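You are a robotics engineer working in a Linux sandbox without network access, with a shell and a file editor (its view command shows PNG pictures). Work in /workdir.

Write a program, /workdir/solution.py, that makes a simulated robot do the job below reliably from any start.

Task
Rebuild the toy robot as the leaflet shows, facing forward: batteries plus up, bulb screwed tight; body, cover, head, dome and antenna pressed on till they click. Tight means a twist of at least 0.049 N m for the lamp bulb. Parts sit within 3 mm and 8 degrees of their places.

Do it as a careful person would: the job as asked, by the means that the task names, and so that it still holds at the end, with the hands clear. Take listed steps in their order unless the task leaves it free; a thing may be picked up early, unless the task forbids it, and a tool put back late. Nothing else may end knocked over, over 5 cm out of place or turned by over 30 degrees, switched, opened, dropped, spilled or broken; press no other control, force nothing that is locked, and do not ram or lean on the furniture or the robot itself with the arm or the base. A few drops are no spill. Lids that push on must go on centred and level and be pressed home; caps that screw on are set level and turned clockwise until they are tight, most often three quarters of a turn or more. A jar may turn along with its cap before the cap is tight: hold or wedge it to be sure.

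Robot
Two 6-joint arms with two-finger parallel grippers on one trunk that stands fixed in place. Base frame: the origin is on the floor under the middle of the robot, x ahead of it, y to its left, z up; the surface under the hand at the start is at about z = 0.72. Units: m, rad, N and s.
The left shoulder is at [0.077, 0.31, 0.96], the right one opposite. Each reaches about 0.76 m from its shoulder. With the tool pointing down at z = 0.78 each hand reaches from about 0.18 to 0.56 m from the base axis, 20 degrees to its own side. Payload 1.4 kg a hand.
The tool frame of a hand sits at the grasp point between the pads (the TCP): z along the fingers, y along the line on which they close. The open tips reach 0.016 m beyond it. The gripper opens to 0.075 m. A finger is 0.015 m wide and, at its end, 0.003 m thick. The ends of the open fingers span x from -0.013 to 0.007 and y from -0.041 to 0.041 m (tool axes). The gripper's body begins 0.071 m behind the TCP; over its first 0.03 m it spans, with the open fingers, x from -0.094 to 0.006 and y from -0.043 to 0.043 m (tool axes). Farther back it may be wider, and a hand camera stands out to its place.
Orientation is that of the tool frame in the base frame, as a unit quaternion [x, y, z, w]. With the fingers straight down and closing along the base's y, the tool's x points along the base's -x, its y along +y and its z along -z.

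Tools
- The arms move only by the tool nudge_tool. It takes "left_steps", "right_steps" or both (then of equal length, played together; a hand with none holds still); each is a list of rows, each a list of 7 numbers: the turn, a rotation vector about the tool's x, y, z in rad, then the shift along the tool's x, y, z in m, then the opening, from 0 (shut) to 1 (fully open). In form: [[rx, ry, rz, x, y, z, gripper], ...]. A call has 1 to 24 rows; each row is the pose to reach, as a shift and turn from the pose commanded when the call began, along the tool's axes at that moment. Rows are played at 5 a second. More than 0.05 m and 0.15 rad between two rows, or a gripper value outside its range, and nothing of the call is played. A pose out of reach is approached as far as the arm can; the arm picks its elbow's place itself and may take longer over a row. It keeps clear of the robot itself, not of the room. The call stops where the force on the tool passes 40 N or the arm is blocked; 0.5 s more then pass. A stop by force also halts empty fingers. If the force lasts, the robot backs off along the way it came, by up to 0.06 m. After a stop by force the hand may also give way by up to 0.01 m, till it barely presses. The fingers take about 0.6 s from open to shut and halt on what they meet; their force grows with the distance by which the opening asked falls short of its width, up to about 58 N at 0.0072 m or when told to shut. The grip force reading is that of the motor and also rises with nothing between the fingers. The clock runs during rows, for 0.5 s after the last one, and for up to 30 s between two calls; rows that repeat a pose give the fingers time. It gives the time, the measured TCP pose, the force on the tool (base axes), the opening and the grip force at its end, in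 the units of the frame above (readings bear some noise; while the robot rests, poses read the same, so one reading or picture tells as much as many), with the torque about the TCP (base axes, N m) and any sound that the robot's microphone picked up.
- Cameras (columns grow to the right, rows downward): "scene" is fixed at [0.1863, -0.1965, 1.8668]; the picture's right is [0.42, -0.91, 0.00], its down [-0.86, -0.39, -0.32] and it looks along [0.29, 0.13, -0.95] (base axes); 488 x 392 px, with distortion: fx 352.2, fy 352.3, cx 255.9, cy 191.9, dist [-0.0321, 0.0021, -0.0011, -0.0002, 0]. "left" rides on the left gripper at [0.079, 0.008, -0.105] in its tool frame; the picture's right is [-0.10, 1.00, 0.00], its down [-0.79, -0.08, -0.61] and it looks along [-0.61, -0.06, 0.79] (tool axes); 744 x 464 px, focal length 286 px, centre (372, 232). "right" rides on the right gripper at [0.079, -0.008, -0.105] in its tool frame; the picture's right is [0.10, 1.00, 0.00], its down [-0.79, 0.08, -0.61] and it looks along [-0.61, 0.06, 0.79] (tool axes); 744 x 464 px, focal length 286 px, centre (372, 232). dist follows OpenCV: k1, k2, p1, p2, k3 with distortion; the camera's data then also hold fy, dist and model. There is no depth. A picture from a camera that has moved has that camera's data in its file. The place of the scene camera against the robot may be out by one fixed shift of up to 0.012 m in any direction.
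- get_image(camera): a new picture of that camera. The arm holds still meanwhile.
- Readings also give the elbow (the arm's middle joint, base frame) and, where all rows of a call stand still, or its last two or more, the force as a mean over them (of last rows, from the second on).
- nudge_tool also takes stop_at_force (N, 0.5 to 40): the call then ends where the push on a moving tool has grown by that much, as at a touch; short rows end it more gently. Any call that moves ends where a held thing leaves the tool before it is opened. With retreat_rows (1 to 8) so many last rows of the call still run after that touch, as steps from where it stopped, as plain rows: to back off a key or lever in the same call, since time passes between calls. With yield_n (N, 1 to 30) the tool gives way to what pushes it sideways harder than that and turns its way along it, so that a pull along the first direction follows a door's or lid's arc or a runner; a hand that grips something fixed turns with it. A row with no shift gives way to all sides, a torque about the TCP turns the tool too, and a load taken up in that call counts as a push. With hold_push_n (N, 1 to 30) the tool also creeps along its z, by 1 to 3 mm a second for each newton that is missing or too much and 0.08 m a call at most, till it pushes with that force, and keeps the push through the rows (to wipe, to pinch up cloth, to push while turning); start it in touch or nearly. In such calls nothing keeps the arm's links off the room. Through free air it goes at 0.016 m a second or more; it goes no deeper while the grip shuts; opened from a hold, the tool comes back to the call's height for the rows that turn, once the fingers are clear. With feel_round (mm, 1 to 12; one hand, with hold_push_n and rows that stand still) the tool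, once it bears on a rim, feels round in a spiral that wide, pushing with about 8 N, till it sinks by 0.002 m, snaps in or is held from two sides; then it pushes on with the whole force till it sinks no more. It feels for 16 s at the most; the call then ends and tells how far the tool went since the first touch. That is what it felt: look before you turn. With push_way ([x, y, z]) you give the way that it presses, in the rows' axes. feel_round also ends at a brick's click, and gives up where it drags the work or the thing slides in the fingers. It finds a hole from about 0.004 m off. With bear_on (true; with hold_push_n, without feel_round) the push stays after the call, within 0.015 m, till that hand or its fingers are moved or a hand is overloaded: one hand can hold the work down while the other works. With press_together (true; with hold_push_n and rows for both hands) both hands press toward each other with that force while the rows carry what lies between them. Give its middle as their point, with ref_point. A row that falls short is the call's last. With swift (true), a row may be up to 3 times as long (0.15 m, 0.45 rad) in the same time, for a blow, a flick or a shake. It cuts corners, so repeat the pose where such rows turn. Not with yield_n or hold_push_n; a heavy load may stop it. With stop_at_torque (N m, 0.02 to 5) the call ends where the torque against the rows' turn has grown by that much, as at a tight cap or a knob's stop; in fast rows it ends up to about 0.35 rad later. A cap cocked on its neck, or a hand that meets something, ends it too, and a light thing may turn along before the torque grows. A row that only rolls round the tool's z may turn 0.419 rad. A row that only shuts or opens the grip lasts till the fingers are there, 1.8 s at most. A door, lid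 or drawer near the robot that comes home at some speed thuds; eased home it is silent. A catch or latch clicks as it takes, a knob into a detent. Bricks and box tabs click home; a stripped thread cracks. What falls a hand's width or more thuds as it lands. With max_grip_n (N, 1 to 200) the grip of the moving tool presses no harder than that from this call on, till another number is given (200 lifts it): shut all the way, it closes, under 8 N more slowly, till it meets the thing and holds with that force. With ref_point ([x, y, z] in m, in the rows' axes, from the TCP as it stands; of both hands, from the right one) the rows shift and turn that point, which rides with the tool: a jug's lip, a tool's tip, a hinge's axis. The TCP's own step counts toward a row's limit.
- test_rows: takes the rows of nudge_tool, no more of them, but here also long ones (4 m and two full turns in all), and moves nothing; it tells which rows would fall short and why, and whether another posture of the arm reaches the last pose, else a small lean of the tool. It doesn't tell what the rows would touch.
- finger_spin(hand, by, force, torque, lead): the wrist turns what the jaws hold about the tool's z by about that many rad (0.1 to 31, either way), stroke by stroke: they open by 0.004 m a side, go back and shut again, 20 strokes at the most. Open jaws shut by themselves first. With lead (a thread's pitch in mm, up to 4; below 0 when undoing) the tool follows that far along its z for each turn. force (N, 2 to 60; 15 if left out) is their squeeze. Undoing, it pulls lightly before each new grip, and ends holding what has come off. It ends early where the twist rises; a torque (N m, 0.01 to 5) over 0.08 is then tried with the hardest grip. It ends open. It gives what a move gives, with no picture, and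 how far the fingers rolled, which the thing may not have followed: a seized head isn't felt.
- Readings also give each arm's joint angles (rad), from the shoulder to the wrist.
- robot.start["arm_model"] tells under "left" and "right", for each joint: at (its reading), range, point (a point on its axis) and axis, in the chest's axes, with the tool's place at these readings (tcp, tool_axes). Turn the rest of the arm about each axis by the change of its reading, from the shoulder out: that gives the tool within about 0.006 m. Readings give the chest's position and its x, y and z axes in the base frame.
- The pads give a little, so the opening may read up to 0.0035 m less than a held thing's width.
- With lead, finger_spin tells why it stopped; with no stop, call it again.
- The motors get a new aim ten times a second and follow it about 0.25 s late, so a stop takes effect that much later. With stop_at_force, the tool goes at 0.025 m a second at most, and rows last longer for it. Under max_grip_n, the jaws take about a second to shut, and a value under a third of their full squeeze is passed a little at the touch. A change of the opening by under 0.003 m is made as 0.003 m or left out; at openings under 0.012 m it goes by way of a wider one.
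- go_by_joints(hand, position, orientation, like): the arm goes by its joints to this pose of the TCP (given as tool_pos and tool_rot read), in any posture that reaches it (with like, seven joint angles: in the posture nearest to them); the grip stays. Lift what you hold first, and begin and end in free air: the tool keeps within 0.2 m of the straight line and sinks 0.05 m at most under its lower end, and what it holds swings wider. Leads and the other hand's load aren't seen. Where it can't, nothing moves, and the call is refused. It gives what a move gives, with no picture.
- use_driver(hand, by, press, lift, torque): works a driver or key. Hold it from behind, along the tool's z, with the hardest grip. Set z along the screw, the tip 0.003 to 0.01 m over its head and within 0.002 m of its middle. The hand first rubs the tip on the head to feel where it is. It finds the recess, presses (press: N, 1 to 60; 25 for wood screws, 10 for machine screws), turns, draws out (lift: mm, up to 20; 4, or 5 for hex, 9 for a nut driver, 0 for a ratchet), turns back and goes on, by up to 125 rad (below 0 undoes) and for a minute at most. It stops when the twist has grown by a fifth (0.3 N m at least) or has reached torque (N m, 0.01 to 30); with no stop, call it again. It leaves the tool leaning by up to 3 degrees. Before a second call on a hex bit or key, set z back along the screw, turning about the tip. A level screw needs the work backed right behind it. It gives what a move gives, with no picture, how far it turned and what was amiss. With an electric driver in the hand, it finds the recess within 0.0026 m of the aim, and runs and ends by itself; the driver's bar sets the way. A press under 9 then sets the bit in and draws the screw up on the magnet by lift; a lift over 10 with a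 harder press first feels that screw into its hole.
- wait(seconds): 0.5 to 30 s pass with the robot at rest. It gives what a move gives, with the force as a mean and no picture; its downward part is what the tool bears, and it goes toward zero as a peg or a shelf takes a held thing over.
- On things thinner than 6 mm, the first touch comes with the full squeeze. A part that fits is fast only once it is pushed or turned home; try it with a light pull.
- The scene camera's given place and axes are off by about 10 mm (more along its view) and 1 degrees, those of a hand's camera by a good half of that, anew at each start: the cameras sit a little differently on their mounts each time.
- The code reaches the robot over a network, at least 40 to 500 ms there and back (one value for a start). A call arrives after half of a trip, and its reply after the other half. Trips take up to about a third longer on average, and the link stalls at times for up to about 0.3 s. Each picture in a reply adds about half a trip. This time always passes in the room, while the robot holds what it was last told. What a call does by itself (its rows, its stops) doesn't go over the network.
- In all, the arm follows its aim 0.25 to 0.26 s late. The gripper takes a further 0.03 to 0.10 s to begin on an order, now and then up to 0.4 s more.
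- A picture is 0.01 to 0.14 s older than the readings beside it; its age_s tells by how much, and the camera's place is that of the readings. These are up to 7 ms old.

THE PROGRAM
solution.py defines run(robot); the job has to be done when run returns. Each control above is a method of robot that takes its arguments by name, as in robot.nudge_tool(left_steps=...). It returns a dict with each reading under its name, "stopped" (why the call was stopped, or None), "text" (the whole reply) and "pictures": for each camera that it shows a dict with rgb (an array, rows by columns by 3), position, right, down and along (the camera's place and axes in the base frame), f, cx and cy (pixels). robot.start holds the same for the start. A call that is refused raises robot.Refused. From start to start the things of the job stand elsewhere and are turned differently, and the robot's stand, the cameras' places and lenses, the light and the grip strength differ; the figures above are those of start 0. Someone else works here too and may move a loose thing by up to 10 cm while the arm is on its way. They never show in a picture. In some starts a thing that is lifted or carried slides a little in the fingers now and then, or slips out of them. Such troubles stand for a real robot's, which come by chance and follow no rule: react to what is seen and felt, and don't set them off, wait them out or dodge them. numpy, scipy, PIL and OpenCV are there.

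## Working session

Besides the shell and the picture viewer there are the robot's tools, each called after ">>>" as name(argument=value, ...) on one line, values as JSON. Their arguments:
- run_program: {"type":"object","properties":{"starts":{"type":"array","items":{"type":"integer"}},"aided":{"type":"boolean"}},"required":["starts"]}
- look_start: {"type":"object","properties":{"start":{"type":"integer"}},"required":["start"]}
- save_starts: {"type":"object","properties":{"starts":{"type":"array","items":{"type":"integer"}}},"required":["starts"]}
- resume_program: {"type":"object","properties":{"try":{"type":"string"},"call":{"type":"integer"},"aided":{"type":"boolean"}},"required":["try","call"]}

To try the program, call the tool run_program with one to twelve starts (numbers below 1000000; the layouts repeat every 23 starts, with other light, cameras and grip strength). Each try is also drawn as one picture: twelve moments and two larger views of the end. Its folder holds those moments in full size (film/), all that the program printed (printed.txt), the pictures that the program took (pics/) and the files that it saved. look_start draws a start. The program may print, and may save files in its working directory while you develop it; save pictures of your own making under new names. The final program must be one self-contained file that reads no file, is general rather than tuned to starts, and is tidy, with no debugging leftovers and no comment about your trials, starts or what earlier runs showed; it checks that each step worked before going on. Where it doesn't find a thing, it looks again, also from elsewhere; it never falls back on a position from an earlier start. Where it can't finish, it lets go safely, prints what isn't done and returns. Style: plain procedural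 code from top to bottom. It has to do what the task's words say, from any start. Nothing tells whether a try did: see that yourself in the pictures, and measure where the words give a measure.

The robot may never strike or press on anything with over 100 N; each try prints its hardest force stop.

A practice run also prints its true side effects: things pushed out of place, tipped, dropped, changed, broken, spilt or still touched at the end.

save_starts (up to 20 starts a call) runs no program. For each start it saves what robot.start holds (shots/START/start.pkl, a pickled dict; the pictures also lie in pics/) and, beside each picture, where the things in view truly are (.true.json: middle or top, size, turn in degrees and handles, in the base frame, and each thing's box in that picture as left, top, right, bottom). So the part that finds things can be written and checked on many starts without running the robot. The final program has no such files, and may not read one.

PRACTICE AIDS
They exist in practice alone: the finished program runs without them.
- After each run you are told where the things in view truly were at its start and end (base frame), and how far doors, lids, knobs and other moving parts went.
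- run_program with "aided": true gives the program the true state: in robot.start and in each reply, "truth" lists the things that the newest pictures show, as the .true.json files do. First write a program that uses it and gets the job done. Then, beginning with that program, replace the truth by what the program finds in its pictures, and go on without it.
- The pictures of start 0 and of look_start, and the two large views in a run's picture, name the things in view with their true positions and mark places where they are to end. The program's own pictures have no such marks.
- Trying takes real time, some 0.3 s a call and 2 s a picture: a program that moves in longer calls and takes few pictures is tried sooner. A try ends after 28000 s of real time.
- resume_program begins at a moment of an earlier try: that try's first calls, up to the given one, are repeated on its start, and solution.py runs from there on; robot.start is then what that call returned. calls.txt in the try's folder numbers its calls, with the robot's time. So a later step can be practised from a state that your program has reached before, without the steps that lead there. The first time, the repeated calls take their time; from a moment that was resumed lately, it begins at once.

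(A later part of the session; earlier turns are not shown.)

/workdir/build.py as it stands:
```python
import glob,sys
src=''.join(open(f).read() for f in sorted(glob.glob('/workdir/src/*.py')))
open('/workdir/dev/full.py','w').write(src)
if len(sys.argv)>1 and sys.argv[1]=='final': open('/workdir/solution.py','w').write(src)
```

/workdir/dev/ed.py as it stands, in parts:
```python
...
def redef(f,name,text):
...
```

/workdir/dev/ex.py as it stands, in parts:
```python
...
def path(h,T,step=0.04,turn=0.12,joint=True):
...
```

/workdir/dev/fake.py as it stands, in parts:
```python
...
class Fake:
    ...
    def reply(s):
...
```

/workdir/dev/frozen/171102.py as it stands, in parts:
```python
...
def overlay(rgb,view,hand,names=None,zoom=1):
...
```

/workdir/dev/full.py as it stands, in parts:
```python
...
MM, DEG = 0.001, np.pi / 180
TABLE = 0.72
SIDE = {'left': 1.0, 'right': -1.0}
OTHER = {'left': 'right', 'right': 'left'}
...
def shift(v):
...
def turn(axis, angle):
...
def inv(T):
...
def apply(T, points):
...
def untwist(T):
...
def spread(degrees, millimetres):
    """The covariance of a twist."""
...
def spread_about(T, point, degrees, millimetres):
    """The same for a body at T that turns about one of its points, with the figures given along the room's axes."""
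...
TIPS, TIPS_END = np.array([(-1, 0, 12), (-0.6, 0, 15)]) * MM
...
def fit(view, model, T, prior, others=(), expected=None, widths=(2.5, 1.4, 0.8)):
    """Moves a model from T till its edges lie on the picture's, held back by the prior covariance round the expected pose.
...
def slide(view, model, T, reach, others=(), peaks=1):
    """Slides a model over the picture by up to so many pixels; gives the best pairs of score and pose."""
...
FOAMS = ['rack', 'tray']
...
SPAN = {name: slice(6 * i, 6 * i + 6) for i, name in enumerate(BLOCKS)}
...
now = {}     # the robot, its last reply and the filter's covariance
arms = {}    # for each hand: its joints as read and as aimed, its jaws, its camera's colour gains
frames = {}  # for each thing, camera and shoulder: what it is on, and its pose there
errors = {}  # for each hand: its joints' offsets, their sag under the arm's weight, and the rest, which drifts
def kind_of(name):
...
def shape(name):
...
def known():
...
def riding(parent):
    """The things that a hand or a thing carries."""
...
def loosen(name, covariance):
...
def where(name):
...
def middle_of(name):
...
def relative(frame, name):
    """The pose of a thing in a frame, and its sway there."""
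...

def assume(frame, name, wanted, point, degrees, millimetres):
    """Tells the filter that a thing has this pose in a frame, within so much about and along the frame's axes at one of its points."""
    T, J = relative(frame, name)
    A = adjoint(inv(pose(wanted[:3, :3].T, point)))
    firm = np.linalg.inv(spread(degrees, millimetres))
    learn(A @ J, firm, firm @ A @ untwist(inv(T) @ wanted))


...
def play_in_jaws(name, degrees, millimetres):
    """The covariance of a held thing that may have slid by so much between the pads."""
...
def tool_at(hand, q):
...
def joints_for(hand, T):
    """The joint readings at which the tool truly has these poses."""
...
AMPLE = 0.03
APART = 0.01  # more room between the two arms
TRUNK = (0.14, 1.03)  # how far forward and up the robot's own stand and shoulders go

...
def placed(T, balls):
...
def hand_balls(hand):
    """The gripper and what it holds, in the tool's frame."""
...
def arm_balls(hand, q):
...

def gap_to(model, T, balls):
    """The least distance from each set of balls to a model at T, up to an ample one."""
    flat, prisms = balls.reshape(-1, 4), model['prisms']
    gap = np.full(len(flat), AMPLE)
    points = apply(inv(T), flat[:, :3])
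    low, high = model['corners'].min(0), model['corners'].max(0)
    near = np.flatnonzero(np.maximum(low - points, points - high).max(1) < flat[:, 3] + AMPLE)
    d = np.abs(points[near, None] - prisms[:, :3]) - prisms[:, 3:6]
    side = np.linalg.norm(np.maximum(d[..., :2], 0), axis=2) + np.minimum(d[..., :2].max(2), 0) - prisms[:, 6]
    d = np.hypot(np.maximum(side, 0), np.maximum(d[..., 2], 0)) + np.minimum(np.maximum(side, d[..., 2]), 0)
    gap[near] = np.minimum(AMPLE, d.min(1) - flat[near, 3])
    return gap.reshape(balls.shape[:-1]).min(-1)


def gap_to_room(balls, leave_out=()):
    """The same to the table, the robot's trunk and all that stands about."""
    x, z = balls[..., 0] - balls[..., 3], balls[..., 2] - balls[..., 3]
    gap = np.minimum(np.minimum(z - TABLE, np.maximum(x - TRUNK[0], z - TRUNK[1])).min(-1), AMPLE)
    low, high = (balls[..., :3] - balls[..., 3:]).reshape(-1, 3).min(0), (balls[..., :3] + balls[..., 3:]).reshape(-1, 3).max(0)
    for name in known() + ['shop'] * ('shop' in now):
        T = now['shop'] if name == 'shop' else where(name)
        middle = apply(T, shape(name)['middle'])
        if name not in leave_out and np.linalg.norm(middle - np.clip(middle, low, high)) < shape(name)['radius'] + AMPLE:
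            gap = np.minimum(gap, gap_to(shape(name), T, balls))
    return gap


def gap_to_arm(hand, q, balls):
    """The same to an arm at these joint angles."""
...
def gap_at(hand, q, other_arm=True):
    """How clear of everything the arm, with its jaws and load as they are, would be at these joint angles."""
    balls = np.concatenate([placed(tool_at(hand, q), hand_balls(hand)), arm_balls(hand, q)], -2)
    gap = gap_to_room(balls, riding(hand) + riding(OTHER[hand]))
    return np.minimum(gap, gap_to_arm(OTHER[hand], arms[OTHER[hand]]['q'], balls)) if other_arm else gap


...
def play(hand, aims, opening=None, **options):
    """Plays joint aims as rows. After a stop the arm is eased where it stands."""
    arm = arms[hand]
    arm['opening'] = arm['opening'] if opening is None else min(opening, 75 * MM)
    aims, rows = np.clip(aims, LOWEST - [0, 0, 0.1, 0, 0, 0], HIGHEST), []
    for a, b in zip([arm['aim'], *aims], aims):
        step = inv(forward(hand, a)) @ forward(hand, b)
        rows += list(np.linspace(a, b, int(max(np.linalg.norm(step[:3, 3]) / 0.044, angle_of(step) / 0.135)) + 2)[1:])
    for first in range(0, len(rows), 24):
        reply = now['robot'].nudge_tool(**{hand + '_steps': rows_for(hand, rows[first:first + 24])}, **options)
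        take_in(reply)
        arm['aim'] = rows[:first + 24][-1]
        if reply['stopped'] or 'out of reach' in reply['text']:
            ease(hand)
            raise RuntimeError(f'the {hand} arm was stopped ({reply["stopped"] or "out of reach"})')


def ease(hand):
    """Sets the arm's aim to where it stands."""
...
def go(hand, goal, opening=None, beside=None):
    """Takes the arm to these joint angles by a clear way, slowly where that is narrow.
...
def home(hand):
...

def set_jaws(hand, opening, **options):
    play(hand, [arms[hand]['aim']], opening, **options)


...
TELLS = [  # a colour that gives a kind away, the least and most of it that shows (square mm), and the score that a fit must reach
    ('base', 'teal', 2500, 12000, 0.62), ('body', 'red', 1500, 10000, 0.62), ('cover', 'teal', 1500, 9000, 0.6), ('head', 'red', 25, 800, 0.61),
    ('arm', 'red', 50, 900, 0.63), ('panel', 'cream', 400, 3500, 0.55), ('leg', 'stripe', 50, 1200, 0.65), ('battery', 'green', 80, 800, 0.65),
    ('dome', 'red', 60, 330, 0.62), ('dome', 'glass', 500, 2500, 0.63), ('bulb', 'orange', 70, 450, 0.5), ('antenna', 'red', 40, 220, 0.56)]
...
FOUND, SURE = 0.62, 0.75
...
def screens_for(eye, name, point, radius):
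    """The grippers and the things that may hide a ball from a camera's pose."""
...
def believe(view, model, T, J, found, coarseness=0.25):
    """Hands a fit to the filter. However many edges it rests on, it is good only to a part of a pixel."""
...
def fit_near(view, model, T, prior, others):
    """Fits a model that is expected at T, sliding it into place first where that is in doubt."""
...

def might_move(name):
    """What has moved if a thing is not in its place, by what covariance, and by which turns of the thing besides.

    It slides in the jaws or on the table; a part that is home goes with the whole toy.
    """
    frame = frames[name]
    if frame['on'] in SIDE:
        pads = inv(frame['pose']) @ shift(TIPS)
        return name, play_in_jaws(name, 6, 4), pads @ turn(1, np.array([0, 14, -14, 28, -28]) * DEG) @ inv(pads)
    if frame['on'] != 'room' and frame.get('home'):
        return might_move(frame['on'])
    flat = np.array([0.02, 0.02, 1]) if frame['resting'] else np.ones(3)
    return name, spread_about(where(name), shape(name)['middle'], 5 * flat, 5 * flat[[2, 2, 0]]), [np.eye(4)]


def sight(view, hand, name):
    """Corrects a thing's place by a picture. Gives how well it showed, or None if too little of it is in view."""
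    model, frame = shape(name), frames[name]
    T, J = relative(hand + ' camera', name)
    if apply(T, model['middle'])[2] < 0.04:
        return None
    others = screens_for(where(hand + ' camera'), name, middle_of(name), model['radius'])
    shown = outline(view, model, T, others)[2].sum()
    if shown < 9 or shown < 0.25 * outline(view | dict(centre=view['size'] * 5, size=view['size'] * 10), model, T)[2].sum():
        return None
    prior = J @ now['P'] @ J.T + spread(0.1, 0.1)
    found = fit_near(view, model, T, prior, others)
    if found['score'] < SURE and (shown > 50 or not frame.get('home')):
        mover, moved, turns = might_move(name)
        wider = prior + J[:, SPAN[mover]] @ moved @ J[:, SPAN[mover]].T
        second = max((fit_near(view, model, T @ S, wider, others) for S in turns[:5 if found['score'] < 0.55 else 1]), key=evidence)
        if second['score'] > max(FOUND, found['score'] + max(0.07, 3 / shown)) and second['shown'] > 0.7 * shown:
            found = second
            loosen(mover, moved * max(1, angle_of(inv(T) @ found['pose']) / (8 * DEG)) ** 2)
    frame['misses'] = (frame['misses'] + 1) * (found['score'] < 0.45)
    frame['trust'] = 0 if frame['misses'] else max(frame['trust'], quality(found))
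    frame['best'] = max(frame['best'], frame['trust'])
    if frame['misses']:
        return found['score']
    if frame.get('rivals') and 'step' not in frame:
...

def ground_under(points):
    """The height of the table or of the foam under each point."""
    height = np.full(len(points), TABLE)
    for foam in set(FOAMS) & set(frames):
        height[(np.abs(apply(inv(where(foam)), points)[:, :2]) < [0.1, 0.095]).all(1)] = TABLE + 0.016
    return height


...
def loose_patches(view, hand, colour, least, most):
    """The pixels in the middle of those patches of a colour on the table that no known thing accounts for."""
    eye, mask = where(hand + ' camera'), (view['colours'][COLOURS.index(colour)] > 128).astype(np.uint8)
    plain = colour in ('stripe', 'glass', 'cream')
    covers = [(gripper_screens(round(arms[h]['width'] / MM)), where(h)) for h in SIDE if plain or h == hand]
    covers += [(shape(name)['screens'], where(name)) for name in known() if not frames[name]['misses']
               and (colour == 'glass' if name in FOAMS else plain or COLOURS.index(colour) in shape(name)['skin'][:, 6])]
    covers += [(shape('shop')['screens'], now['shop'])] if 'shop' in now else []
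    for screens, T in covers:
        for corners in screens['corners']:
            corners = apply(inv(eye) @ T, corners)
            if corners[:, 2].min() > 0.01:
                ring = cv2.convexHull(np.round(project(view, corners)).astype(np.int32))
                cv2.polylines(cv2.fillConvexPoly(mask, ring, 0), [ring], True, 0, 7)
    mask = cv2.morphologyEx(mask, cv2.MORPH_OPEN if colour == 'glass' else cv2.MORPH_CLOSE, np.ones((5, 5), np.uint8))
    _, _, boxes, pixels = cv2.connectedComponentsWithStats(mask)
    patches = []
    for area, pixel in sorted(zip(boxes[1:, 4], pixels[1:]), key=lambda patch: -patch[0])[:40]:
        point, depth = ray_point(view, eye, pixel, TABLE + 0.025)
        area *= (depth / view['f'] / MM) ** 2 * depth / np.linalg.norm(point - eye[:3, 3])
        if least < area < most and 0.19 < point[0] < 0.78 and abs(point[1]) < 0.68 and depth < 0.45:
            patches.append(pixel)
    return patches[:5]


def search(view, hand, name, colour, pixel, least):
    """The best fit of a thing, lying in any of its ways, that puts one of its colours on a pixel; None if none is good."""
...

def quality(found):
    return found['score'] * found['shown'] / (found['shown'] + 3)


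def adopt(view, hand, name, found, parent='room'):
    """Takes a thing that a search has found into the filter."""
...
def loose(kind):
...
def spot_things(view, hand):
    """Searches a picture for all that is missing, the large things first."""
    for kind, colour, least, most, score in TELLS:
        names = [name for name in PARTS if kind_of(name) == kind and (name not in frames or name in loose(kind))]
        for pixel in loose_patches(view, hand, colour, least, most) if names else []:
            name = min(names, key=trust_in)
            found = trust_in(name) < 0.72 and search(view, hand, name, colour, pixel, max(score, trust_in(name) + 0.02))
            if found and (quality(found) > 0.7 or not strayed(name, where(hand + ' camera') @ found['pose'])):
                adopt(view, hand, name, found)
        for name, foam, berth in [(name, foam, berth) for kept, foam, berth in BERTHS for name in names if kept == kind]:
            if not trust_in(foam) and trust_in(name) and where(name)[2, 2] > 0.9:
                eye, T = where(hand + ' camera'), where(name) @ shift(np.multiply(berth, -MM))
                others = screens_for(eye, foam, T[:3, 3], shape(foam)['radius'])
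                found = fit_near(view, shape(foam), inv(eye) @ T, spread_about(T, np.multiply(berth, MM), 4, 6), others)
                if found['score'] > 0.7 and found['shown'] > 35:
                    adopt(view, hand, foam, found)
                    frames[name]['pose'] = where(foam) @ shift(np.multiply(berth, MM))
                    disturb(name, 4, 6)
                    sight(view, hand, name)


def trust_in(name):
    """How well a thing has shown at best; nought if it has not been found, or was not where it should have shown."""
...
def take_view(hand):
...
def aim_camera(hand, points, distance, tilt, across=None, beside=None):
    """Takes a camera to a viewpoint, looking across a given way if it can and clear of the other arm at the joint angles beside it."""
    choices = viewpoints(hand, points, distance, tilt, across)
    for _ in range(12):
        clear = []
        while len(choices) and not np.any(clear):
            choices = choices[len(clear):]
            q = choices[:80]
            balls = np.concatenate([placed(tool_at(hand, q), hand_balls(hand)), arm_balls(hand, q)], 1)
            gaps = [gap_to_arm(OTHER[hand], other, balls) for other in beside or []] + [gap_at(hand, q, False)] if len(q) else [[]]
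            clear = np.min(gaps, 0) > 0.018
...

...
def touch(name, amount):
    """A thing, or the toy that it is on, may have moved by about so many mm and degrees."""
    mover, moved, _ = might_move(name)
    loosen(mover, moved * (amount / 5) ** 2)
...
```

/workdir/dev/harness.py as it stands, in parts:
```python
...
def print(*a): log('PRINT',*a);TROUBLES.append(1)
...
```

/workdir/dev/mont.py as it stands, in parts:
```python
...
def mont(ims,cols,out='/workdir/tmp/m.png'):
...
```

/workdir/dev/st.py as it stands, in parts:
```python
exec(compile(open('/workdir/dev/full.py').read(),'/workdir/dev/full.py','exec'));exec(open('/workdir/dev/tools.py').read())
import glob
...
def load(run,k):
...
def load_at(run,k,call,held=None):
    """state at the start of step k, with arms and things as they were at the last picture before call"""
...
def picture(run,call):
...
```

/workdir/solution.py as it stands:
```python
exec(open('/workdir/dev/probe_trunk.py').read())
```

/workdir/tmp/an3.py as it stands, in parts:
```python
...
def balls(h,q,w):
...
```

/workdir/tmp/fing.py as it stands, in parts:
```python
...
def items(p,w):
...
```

```bash
cd /workdir && cp -r src dev/src_019 && cat > tmp/e1.py <<'EOF'
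import sys;sys.path.insert(0,'/workdir/dev');from ed import *
# ---- room
sub('e',"TRUNK = (0.14, 1.03)  # how far forward and up the robot's own stand and shoulders go","PLATE = (0.16, 0.86)  # how far forward and up the plate goes on which the arms stand")
sub('e','''    """The same to the table, the robot's trunk and all that stands about."""
    x, z = balls[..., 0] - balls[..., 3], balls[..., 2] - balls[..., 3]
    gap = np.minimum(np.minimum(z - TABLE, np.maximum(x - TRUNK[0], z - TRUNK[1])).min(-1), AMPLE)
''','''    """The same to the table, the robot's plate and shoulders, and all that stands about."""
    x, y, z, radius = np.moveaxis(balls, -1, 0)
    plate = np.max([x - PLATE[0], z - PLATE[1], 0.71 * (x + z - sum(PLATE))], 0)
    shoulders = np.maximum(np.hypot(x - 0.06, np.abs(y) - 0.3) - 0.05, z - 1.05)
    gap = np.minimum((np.min([z - TABLE, plate, shoulders], 0) - radius).min(-1), AMPLE)
''')
sub('e','''def gap_to(model, T, balls):''','''def all_balls(hand, q):
    return np.concatenate([placed(tool_at(hand, q), hand_balls(hand)), arm_balls(hand, q)], -2)


def gap_to(model, T, balls):''')
sub('e','''    balls = np.concatenate([placed(tool_at(hand, q), hand_balls(hand)), arm_balls(hand, q)], -2)
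    gap = gap_to_room(balls, riding''','''    balls = all_balls(hand, q)
    gap = gap_to_room(balls, riding''')
sub('g','''            balls = np.concatenate([placed(tool_at(hand, q), hand_balls(hand)), arm_balls(hand, q)], 1)
            gaps = [gap_to_arm(OTHER[hand], other, balls) for''','''            gaps = [gap_to_arm(OTHER[hand], other, all_balls(hand, q)) for''')
# ---- motion
sub('f','''def set_jaws(''','''def claim(hand, *tools):
    """Notes where a hand is about to work, and sends the other arm home if that stands close to there."""
    q, other = joints_for(hand, np.array(tools)), OTHER[hand]
    now.update(trying=[(hand, q[0])], worker=hand)
    if gap_to_arm(other, arms[other]['q'], all_balls(hand, q)).min() < 0.028:
        go(other, home(other), beside=[])


def set_jaws(''')
sub('f','''        if reply['stopped'] or 'out of reach' in reply['text']:
            ease(hand)
            raise RuntimeError(f'the {hand} arm was stopped ({reply["stopped"] or "out of reach"})')
''','''        if reply['stopped'] or 'out of reach' in reply['text']:
            ease(hand)
            raise RuntimeError(f'the {hand} arm was stopped ({reply["stopped"] or "out of reach"})')
''')
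# ---- filter
sub('d','''def assume(frame''','''def beliefs():
    return now['P'].copy(), {name: frame['pose'] for name, frame in frames.items()}, {name: error.copy() for name, error in errors.items()}


def go_back_to(P, poses, old_errors):
    now['P'] = P.copy()
    errors.update({name: error.copy() for name, error in old_errors.items()})
    for name, T in poses.items():
        frames[name]['pose'] = T


def assume(frame''')
# ---- sight
redef('g','might_move','''
def might_move(name):
    """What has moved if a thing is not in its place, and by what covariance. A part that is home goes with the whole toy."""
    frame = frames[name]
    if frame['on'] != 'room' and frame.get('home'):
        return might_move(frame['on'])
    flat = np.array([0.02, 0.02, 1]) if frame['resting'] else np.ones(3)
    return name, spread_about(where(name), shape(name)['middle'], 5 * flat, 5 * flat[[2, 2, 0]])


def screens_round(hand, name):
    return screens_for(where(hand + ' camera'), name, middle_of(name), shape(name)['radius'])
''')
sub('g','''    others = screens_for(where(hand + ' camera'), name, middle_of(name), model['radius'])
    shown =''','''    others = screens_round(hand, name)
    shown =''')
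sub('g','''    if found['score'] < SURE and (shown > 50 or not frame.get('home')):
        mover, moved, turns = might_move(name)
        wider = prior + J[:, SPAN[mover]] @ moved @ J[:, SPAN[mover]].T
        second = max((fit_near(view, model, T @ S, wider, others) for S in turns[:5 if found['score'] < 0.55 else 1]), key=evidence)
''','''    if found['score'] < SURE and frame['on'] not in SIDE and (shown > 50 or not frame.get('home')):
        mover, moved = might_move(name)
        second = fit_near(view, model, T, prior + J[:, SPAN[mover]] @ moved @ J[:, SPAN[mover]].T, others)
''')
sub('g','''def ground_under(points):''','''def try_poses(name, views, poses, covariance):
    """Tries other poses of a thing against the pictures of one or both hands at once, and goes on with one that suits them clearly better."""
    model, before, results = shape(name), beliefs(), []
    screens = {hand: screens_for(where(hand + ' camera'), name, middle_of(name), 2.5 * model['radius']) for hand in views}
    eyes = {hand: inv(where(hand + ' camera')) @ where(frames[name]['on']) for hand in views}
    rough = [sum(score for hand, view in views.items() for score, _ in slide(view, model, eyes[hand] @ T, 4, screens[hand])) for T in poses]
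    for k in [None, *np.argsort(rough)[::-1][:4 + len(poses) // 150]]:
        go_back_to(*before)
        if k is not None:
            frames[name]['pose'] = poses[k]
            loosen(name, covariance())
        fits, soft = {}, beliefs()
        for widths in [(4, 2.5, 1.4)] * (k is not None) + [(2.5, 1.4, 0.8), (1.4, 0.8)]:
            now['P'] = soft[0].copy()
            for hand, view in views.items():
                T, J = relative(hand + ' camera', name)
                fits[hand] = fit(view, model, T, J @ now['P'] @ J.T + spread(0.1, 0.1), screens[hand], None, widths)
                if fits[hand]['shown']:
                    believe(view, model, T, J, fits[hand] | dict(score=SURE))
        shown = sum(found['shown'] for found in fits.values())
        score = sum(found['score'] * found['shown'] for found in fits.values()) / (shown + 4)
        results.append((score + 0.04 * (k is None), before if k is None else (soft[0], *beliefs()[1:])))
    go_back_to(*max(results, key=lambda result: result[0])[1])


def slides_in_jaws(name, far):
    """Poses that a held thing may have slid to between the pads: by a little, or to anywhere."""
    T, pads = frames[name]['pose'], shift(TIPS)
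    points = [TIPS + (x, 0, z) for x in np.array([-3.5, 0, 3.5]) * MM for z in np.array([-3.5, 0, 3.5]) * MM]
    if far:
        skin = apply(T, shape(name)['skin'][:, :3])
        faces = skin[np.abs(np.abs(skin[:, 1]) - frames[name]['width'] / 2) < 2.5 * MM] * [1, 0, 1]
        points += list(np.unique(np.round(faces / 0.006), axis=0) * 0.006)
    angles = np.arange(-180, 180, 12) if far else np.array([-7, 0, 7])
    return [pads @ R @ shift(-point) @ T for R in turn(1, angles * DEG) for point in points[::len(points) // 70 + 1]]


def ground_under(points):''')
sub('g','''for name in known() if not frames[name]['misses']
               and''','''for name in known() if ('step' in frames[name] or not frames[name]['misses'])
               and''')
sub('g',"cv2.MORPH_CLOSE, np.ones((5, 5), np.uint8))\n    _, _, boxes","cv2.MORPH_CLOSE, np.ones((13 if colour == 'stripe' else 5,) * 2, np.uint8))\n    _, _, boxes")
sub('g','''def quality(found):''','''def search_round(view, hand, name):
    """The best fit of a thing that lies as it did, but has been shifted or turned on the table; None if none is good."""
    model, eye, middle, tries = shape(name), where(hand + ' camera'), middle_of(name), []
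    lowest = apply(where(name), model['corners'])[:, 2].min()
    others = screens_for(eye, name, middle, 0.15)
    for x, y in itertools.product(np.arange(-3, 4) * 0.033, repeat=2):
        point = middle + [x, y, 0]
        point[2] += ground_under(point[None])[0] - lowest if name not in FOAMS else 0
        depth = apply(inv(eye), point)[2]
        for R in turn(2, np.array([0, -20, 20]) * DEG)[:(1 if kind_of(name) in ('battery', 'dome') else 3) * (0.05 < depth < 0.4)]:
            tries += slide(view, model, inv(eye) @ shift(point) @ R @ shift(-middle) @ where(name), 0.022 * view['f'] / depth, others)
    fits = [fit(view, model, T, spread_about(eye @ T, model['middle'], [4, 4, 12], 10), others, None, (4, 2.5, 2, 1.4, 0.8))
            for _, T in sorted(tries, key=lambda pair: -pair[0])[:4]]
    return max([found for found in fits if quality(found) > 0.68], key=evidence, default=None)


def quality(found):''')
redef('g','strayed','''
def credible(name, found, hand):
    """Whether a fit lies where nothing else is known to be and, unless it is very good, not far from where the thing was once clearly seen."""
    middle = apply(where(hand + ' camera') @ found['pose'], shape(name)['middle'])
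    firm = [other for other in known() if other != name and ('step' in frames[other] or trust_in(other) > 0.7)]
    strayed = frames.get(name, {}).get('best', 0) > 0.7 and np.linalg.norm(middle - middle_of(name)) > 0.13
    return all(np.linalg.norm(middle - middle_of(other)) > 0.013 for other in firm) and (quality(found) > 0.7 or not strayed)
''')
sub('g','''    for kind, colour, least, most, score in TELLS:
''','''    for name in riding('room'):
        found = frames[name]['misses'] and frames[name]['best'] > 0.65 and 'step' not in frames[name] and search_round(view, hand, name)
        if found and credible(name, found, hand):
            adopt(view, hand, name, found)
    for kind, colour, least, most, score in TELLS:
''')
sub('g',"if found and (quality(found) > 0.7 or not strayed(name, where(hand + ' camera') @ found['pose'])):","if found and credible(name, found, hand):")
redef('g','look','''
def look(hand, names=None, view=None):
    """Corrects these things' places by a picture, or all places, and searches it for what is missing."""
    view = view or take_view(hand)
    scores = {name: sight(view, hand, name) or 0.0 for name in names or known() if name in frames}
    if names is None or any(scores[name] and frames[name]['misses'] for name in set(scores) & set(loose(kind_of(names[0])))):
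        spot_things(view, hand)
    return scores
''')
sub('i','''    mover, moved, _ = might_move(name)''','''    mover, moved = might_move(name)''')
EOF
python tmp/e1.py && python build.py && cat > tmp/t1.py <<'EOF'
exec(open('dev/st.py').read())
for c in (132,135,138):
    load_at('019_start8',2,c);v,h,rgb=picture('019_start8',c)
    frames['leg 1'].update(misses=1,trust=0)
    ps=loose_patches(v,h,'stripe',50,1200);print(c,ps)
    for p in ps:
        f=search(v,h,'leg 1','stripe',p,0.3);print(p,f and (quality(f),f['edges'],f['colours'],f['shown'],(where(h+' camera')@f['pose'])[:3,3]))
    t=time.time();f=search_round(v,h,'leg 1');print('round',time.time()-t,f and (quality(f),(where(h+' camera')@f['pose'])[:3,3]))
ims=[]
for run,c,n in (('019_start17',143,'leg 2'),('019_start21',141,'leg 2'),('019_start21',144,'leg 2'),('019_start8',99,'leg 2')):
    load_at(run,1,c,(n,'left'));v,h,rgb=picture(run,c);assert h=='left'
    load_at(run,1,c,(n,h));now['P'][SPAN[n]]=now['P'][:,SPAN[n]]=0;loosen(n,play_in_jaws(n,2,1.3));T0=frames[n]['pose']
    ims.append(overlay(rgb,v,h,[n],2)[200:700,500:1000])
    for far in (False,True):
        t=time.time();ps=slides_in_jaws(n,far);try_poses(n,{h:v},ps,lambda:play_in_jaws(n,5,2.5));s=sight(v,h,n)
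        print(run,c,far,len(ps),'%.1fs'%(time.time()-t),s,untwist(shift(-TIPS)@frames[n]['pose']@inv(T0)@shift(TIPS))/([DEG]*3+[MM]*3))
    ims.append(overlay(rgb,v,h,[n],2)[200:700,500:1000])
mont([np.ascontiguousarray(i) for i in ims],4)
EOF
OMP_NUM_THREADS=1 python tmp/t1.py
```

```text
132 [array([517.39, 215.44]), array([492.95, 171.05]), array([527.29, 170.15])]
[517.39 215.44] (np.float64(0.47997466756791085), np.float64(0.2918147048123884), np.float64(0.8666315273239618), np.float64(110.542935649373), array([0.53, 0.39, 0.73]))
[492.95 171.05] (np.float64(0.7717317341272733), np.float64(0.8263358724931386), np.float64(0.7019390545948722), np.float64(209.23113013157766), array([0.53, 0.38, 0.72]))
[527.29 170.15] (np.float64(0.7703361845001447), np.float64(0.8241876345010164), np.float64(0.7018941742786567), np.float64(209.164916430424), array([0.53, 0.38, 0.72]))
round 0.3159620761871338 (np.float64(0.7705406138055853), array([0.53, 0.38, 0.72]))
135 [array([341.1 , 244.41]), array([695.87, 276.76])]
[341.1  244.41] (np.float64(0.49261860608945746), np.float64(0.40006334443710734), np.float64(0.6981346471649383), np.float64(125.56450323167499), array([0.61, 0.43, 0.72]))
[695.87 276.76] (np.float64(0.492612026667118), np.float64(0.3903722290471786), np.float64(0.7230074496639907), np.float64(104.20116312846713), array([0.24, 0.49, 0.73]))
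round 0.24393129348754883 (np.float64(0.6963966733314004), array([0.53, 0.38, 0.72]))
138 [array([336.01, 253.89]), array([422.05, 182.72])]
[336.01 253.89] (np.float64(0.5271775958045052), np.float64(0.45306513100985407), np.float64(0.6975756031801427), np.float64(137.92997883195812), array([0.57, 0.43, 0.74]))
[422.05 182.72] (np.float64(0.4545258239278556), np.float64(0.3555089245127186), np.float64(0.6717823174251195), np.float64(116.75676102838105), array([0.52, 0.41, 0.73]))
round 0.16811776161193848 (np.float64(0.7309252751253739), array([0.53, 0.38, 0.71]))
019_start17 143 False 27 0.3s 0.5871759575762059 [ 1.91  7.67 -0.64 -0.88 -0.22  7.93]
019_start17 143 True 1800 3.0s 0.8601250778997185 [  -2.55 -115.57   -0.94   27.35   -0.39   24.99]
019_start21 141 False 27 0.3s 0.48855510246557743 [-3.63 -0.07  1.4  -5.89 -0.41 -4.09]
019_start21 141 True 1800 3.3s 0.582033734078839 [ -1.69  35.56   1.25 -17.51   0.52   7.35]
019_start21 144 False 27 0.3s 0.3391553026259907 [ 0.  0.  0.  0. -0. -0.]
019_start21 144 True 1800 3.1s 0.5899986418152781 [ -0.74 -39.46   3.38 -38.6   -0.46  22.68]
019_start8 99 False 27 0.2s 0.5178949168695762 [-0.    0.    0.05  0.56  0.01 -0.12]
019_start8 99 True 1770 3.0s 0.5223550645757211 [-0.01 -0.2   0.05  0.61  0.01 -0.28]
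```

View /workdir/tmp/m.png

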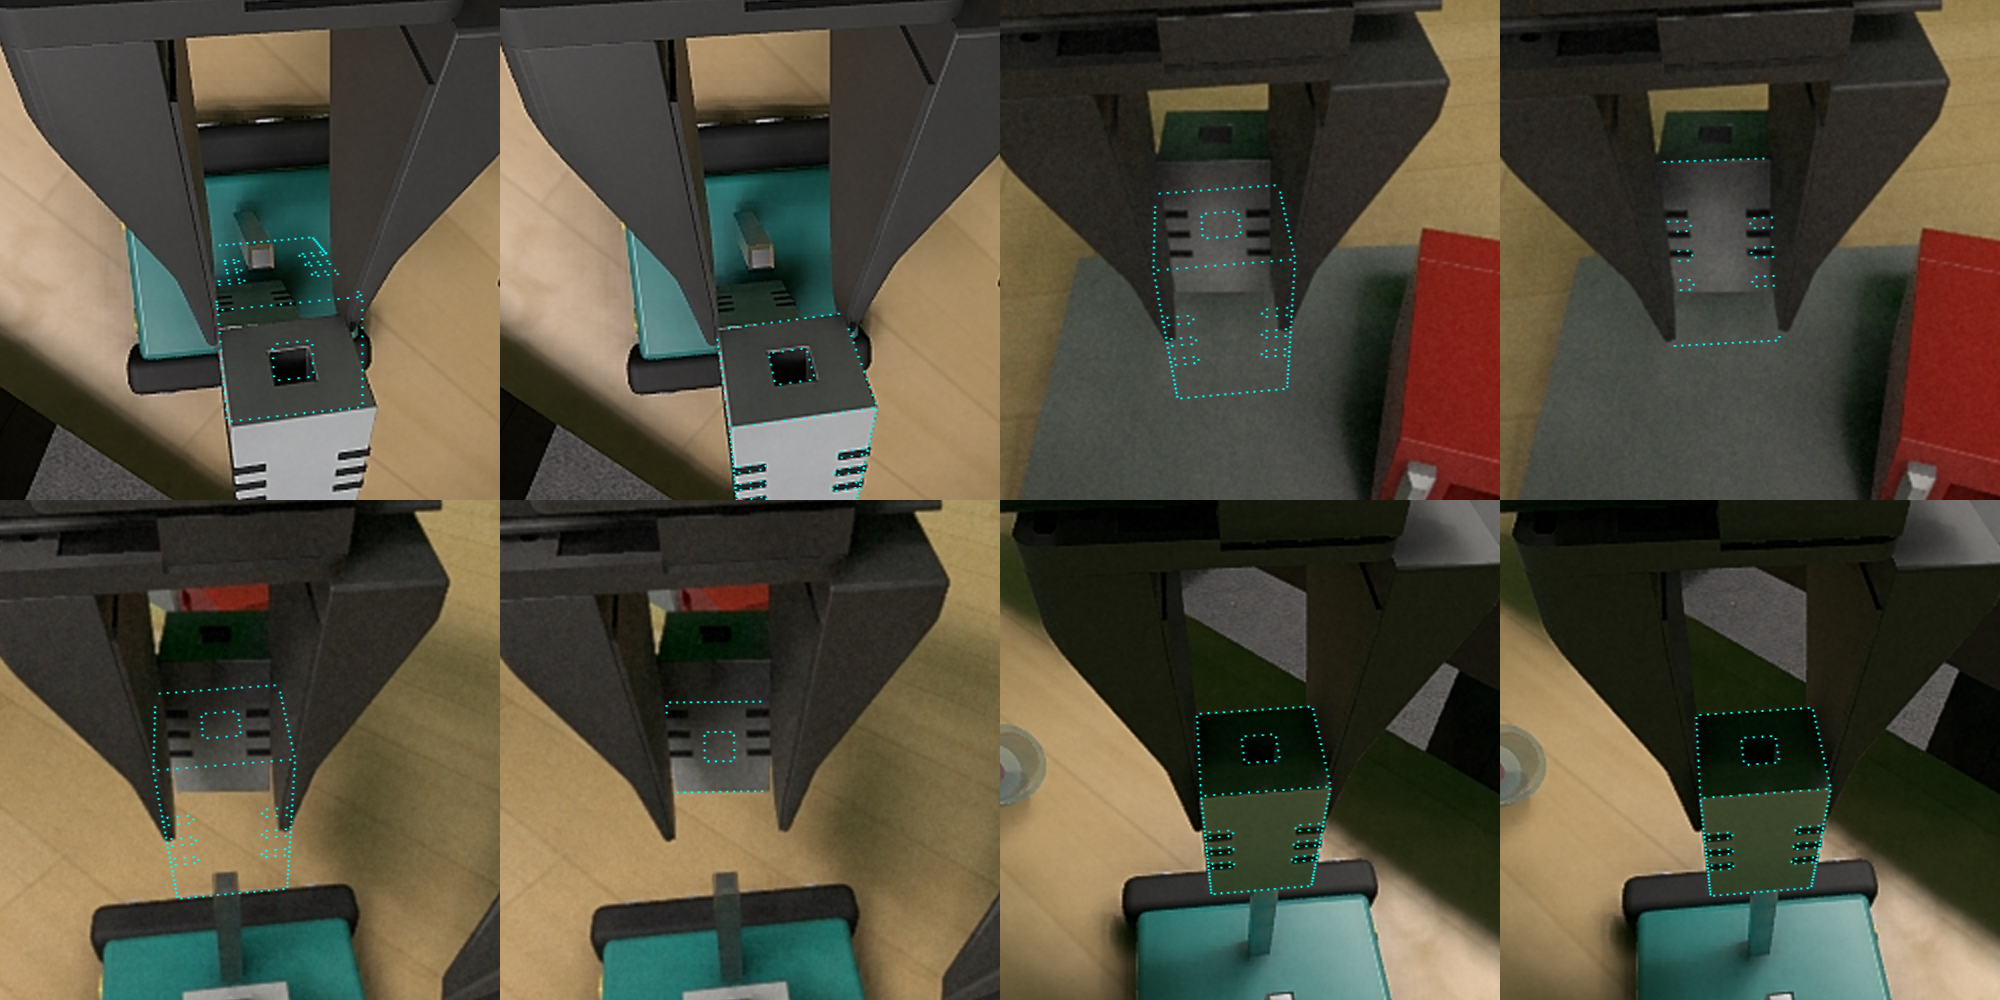

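```bash
cd /workdir && cat > tmp/t2.py <<'EOF'
exec(open('dev/st.py').read())
import re,collections
res=collections.defaultdict(list)
for d in sorted(glob.glob('runs/019_start*')):
    run=os.path.basename(d);REC,SNAP=pickle.load(open(d+'/rec.pkl','rb'))
    for l in open(d+'/log.txt'):
        m=re.match(r'\[(\d+) \d+s\] +check_hold (\w+(?: \d)?) ',l)
        if not m: continue
        c,n=int(m[1]),m[2];load(run,0);v,h,rgb=picture(run,c);W=SNAP[c][2];frames.clear()
        for k,T in W.items():
            if k not in SIDE: frames[k]=dict(on='room',pose=T)
        for x in SIDE: arms[x]['width']=SNAP[c][3][x]
        where=lambda k:W[k]
        f=fit(v,shape(n),inv(W[h+' camera'])@W[n],spread(.3,.3),screens_round(h,n),None,(0.8,))
        res[kind_of(n)].append((f['edges'],f['colours'],f['shown'],run[9:],c))
for k,r in res.items():
    r.sort();print(k,len(r),'median %.2f'%r[len(r)//2][0],' '.join(f'{e:.2f}/{c:.2f}/{s:.0f}({a}:{b})' for e,c,s,a,b in r[:7]))
EOF
OMP_NUM_THREADS=1 python tmp/t2.py
```

```text
base 18 median 0.82 0.66/0.86/385(22:69) 0.71/0.78/381(22:72) 0.72/0.88/436(7:67) 0.73/0.88/438(12:66) 0.77/0.87/436(7:71) 0.77/0.91/424(17:71) 0.78/0.87/441(12:70)
leg 47 median 0.86 0.10/0.80/157(21:141) 0.21/0.40/157(21:144) 0.37/0.68/127(17:143) 0.78/0.92/161(22:99) 0.78/0.87/162(7:138) 0.78/0.93/162(7:142) 0.79/0.99/156(16:93)
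body 42 median 0.84 0.66/0.92/238(7:232) 0.68/0.96/235(16:257) 0.73/0.87/233(7:228) 0.74/0.69/238(8:465) 0.75/0.89/143(22:213) 0.77/0.95/143(7:205) 0.79/0.93/370(22:242)
battery 36 median 0.78 0.68/0.82/58(21:361) 0.72/0.59/61(16:301) 0.73/0.79/63(16:347) 0.74/0.79/55(22:325) 0.74/0.73/64(16:351) 0.75/0.83/58(21:357) 0.76/0.51/55(0:312)
panel 33 median 0.76 0.65/0.75/77(0:395) 0.67/0.52/68(20:548) 0.67/0.74/74(0:606) 0.69/0.54/71(20:453) 0.71/0.62/49(0:908) 0.72/0.67/83(21:460) 0.72/0.57/59(22:406)
cover 18 median 0.80 0.73/0.65/237(7:400) 0.75/0.75/232(16:434) 0.76/0.69/230(17:578) 0.77/0.85/305(12:475) 0.77/0.90/306(12:469) 0.79/0.68/237(21:511) 0.79/0.89/238(7:406)
arm 13 median 0.79 0.74/0.63/68(8:720) 0.75/0.97/201(7:442) 0.76/0.41/149(8:683) 0.77/0.96/198(12:588) 0.78/0.96/202(20:660) 0.78/0.96/201(17:627) 0.79/0.96/201(16:482)
head 4 median 0.87 0.78/0.53/302(17:708) 0.81/0.83/299(17:712) 0.87/0.80/256(8:773) 0.90/0.79/255(8:770)
bulb 10 median 0.73 0.59/0.89/30(17:756) 0.60/0.82/46(17:781) 0.63/0.61/33(8:881) 0.69/0.73/26(8:850) 0.69/0.91/45(17:777) 0.73/0.96/44(8:877) 0.73/0.97/30(8:924)
dome 4 median 0.85 0.78/0.97/63(8:1059) 0.81/0.93/66(8:1078) 0.85/0.94/63(8:1056) 0.90/0.86/67(8:1082)
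```

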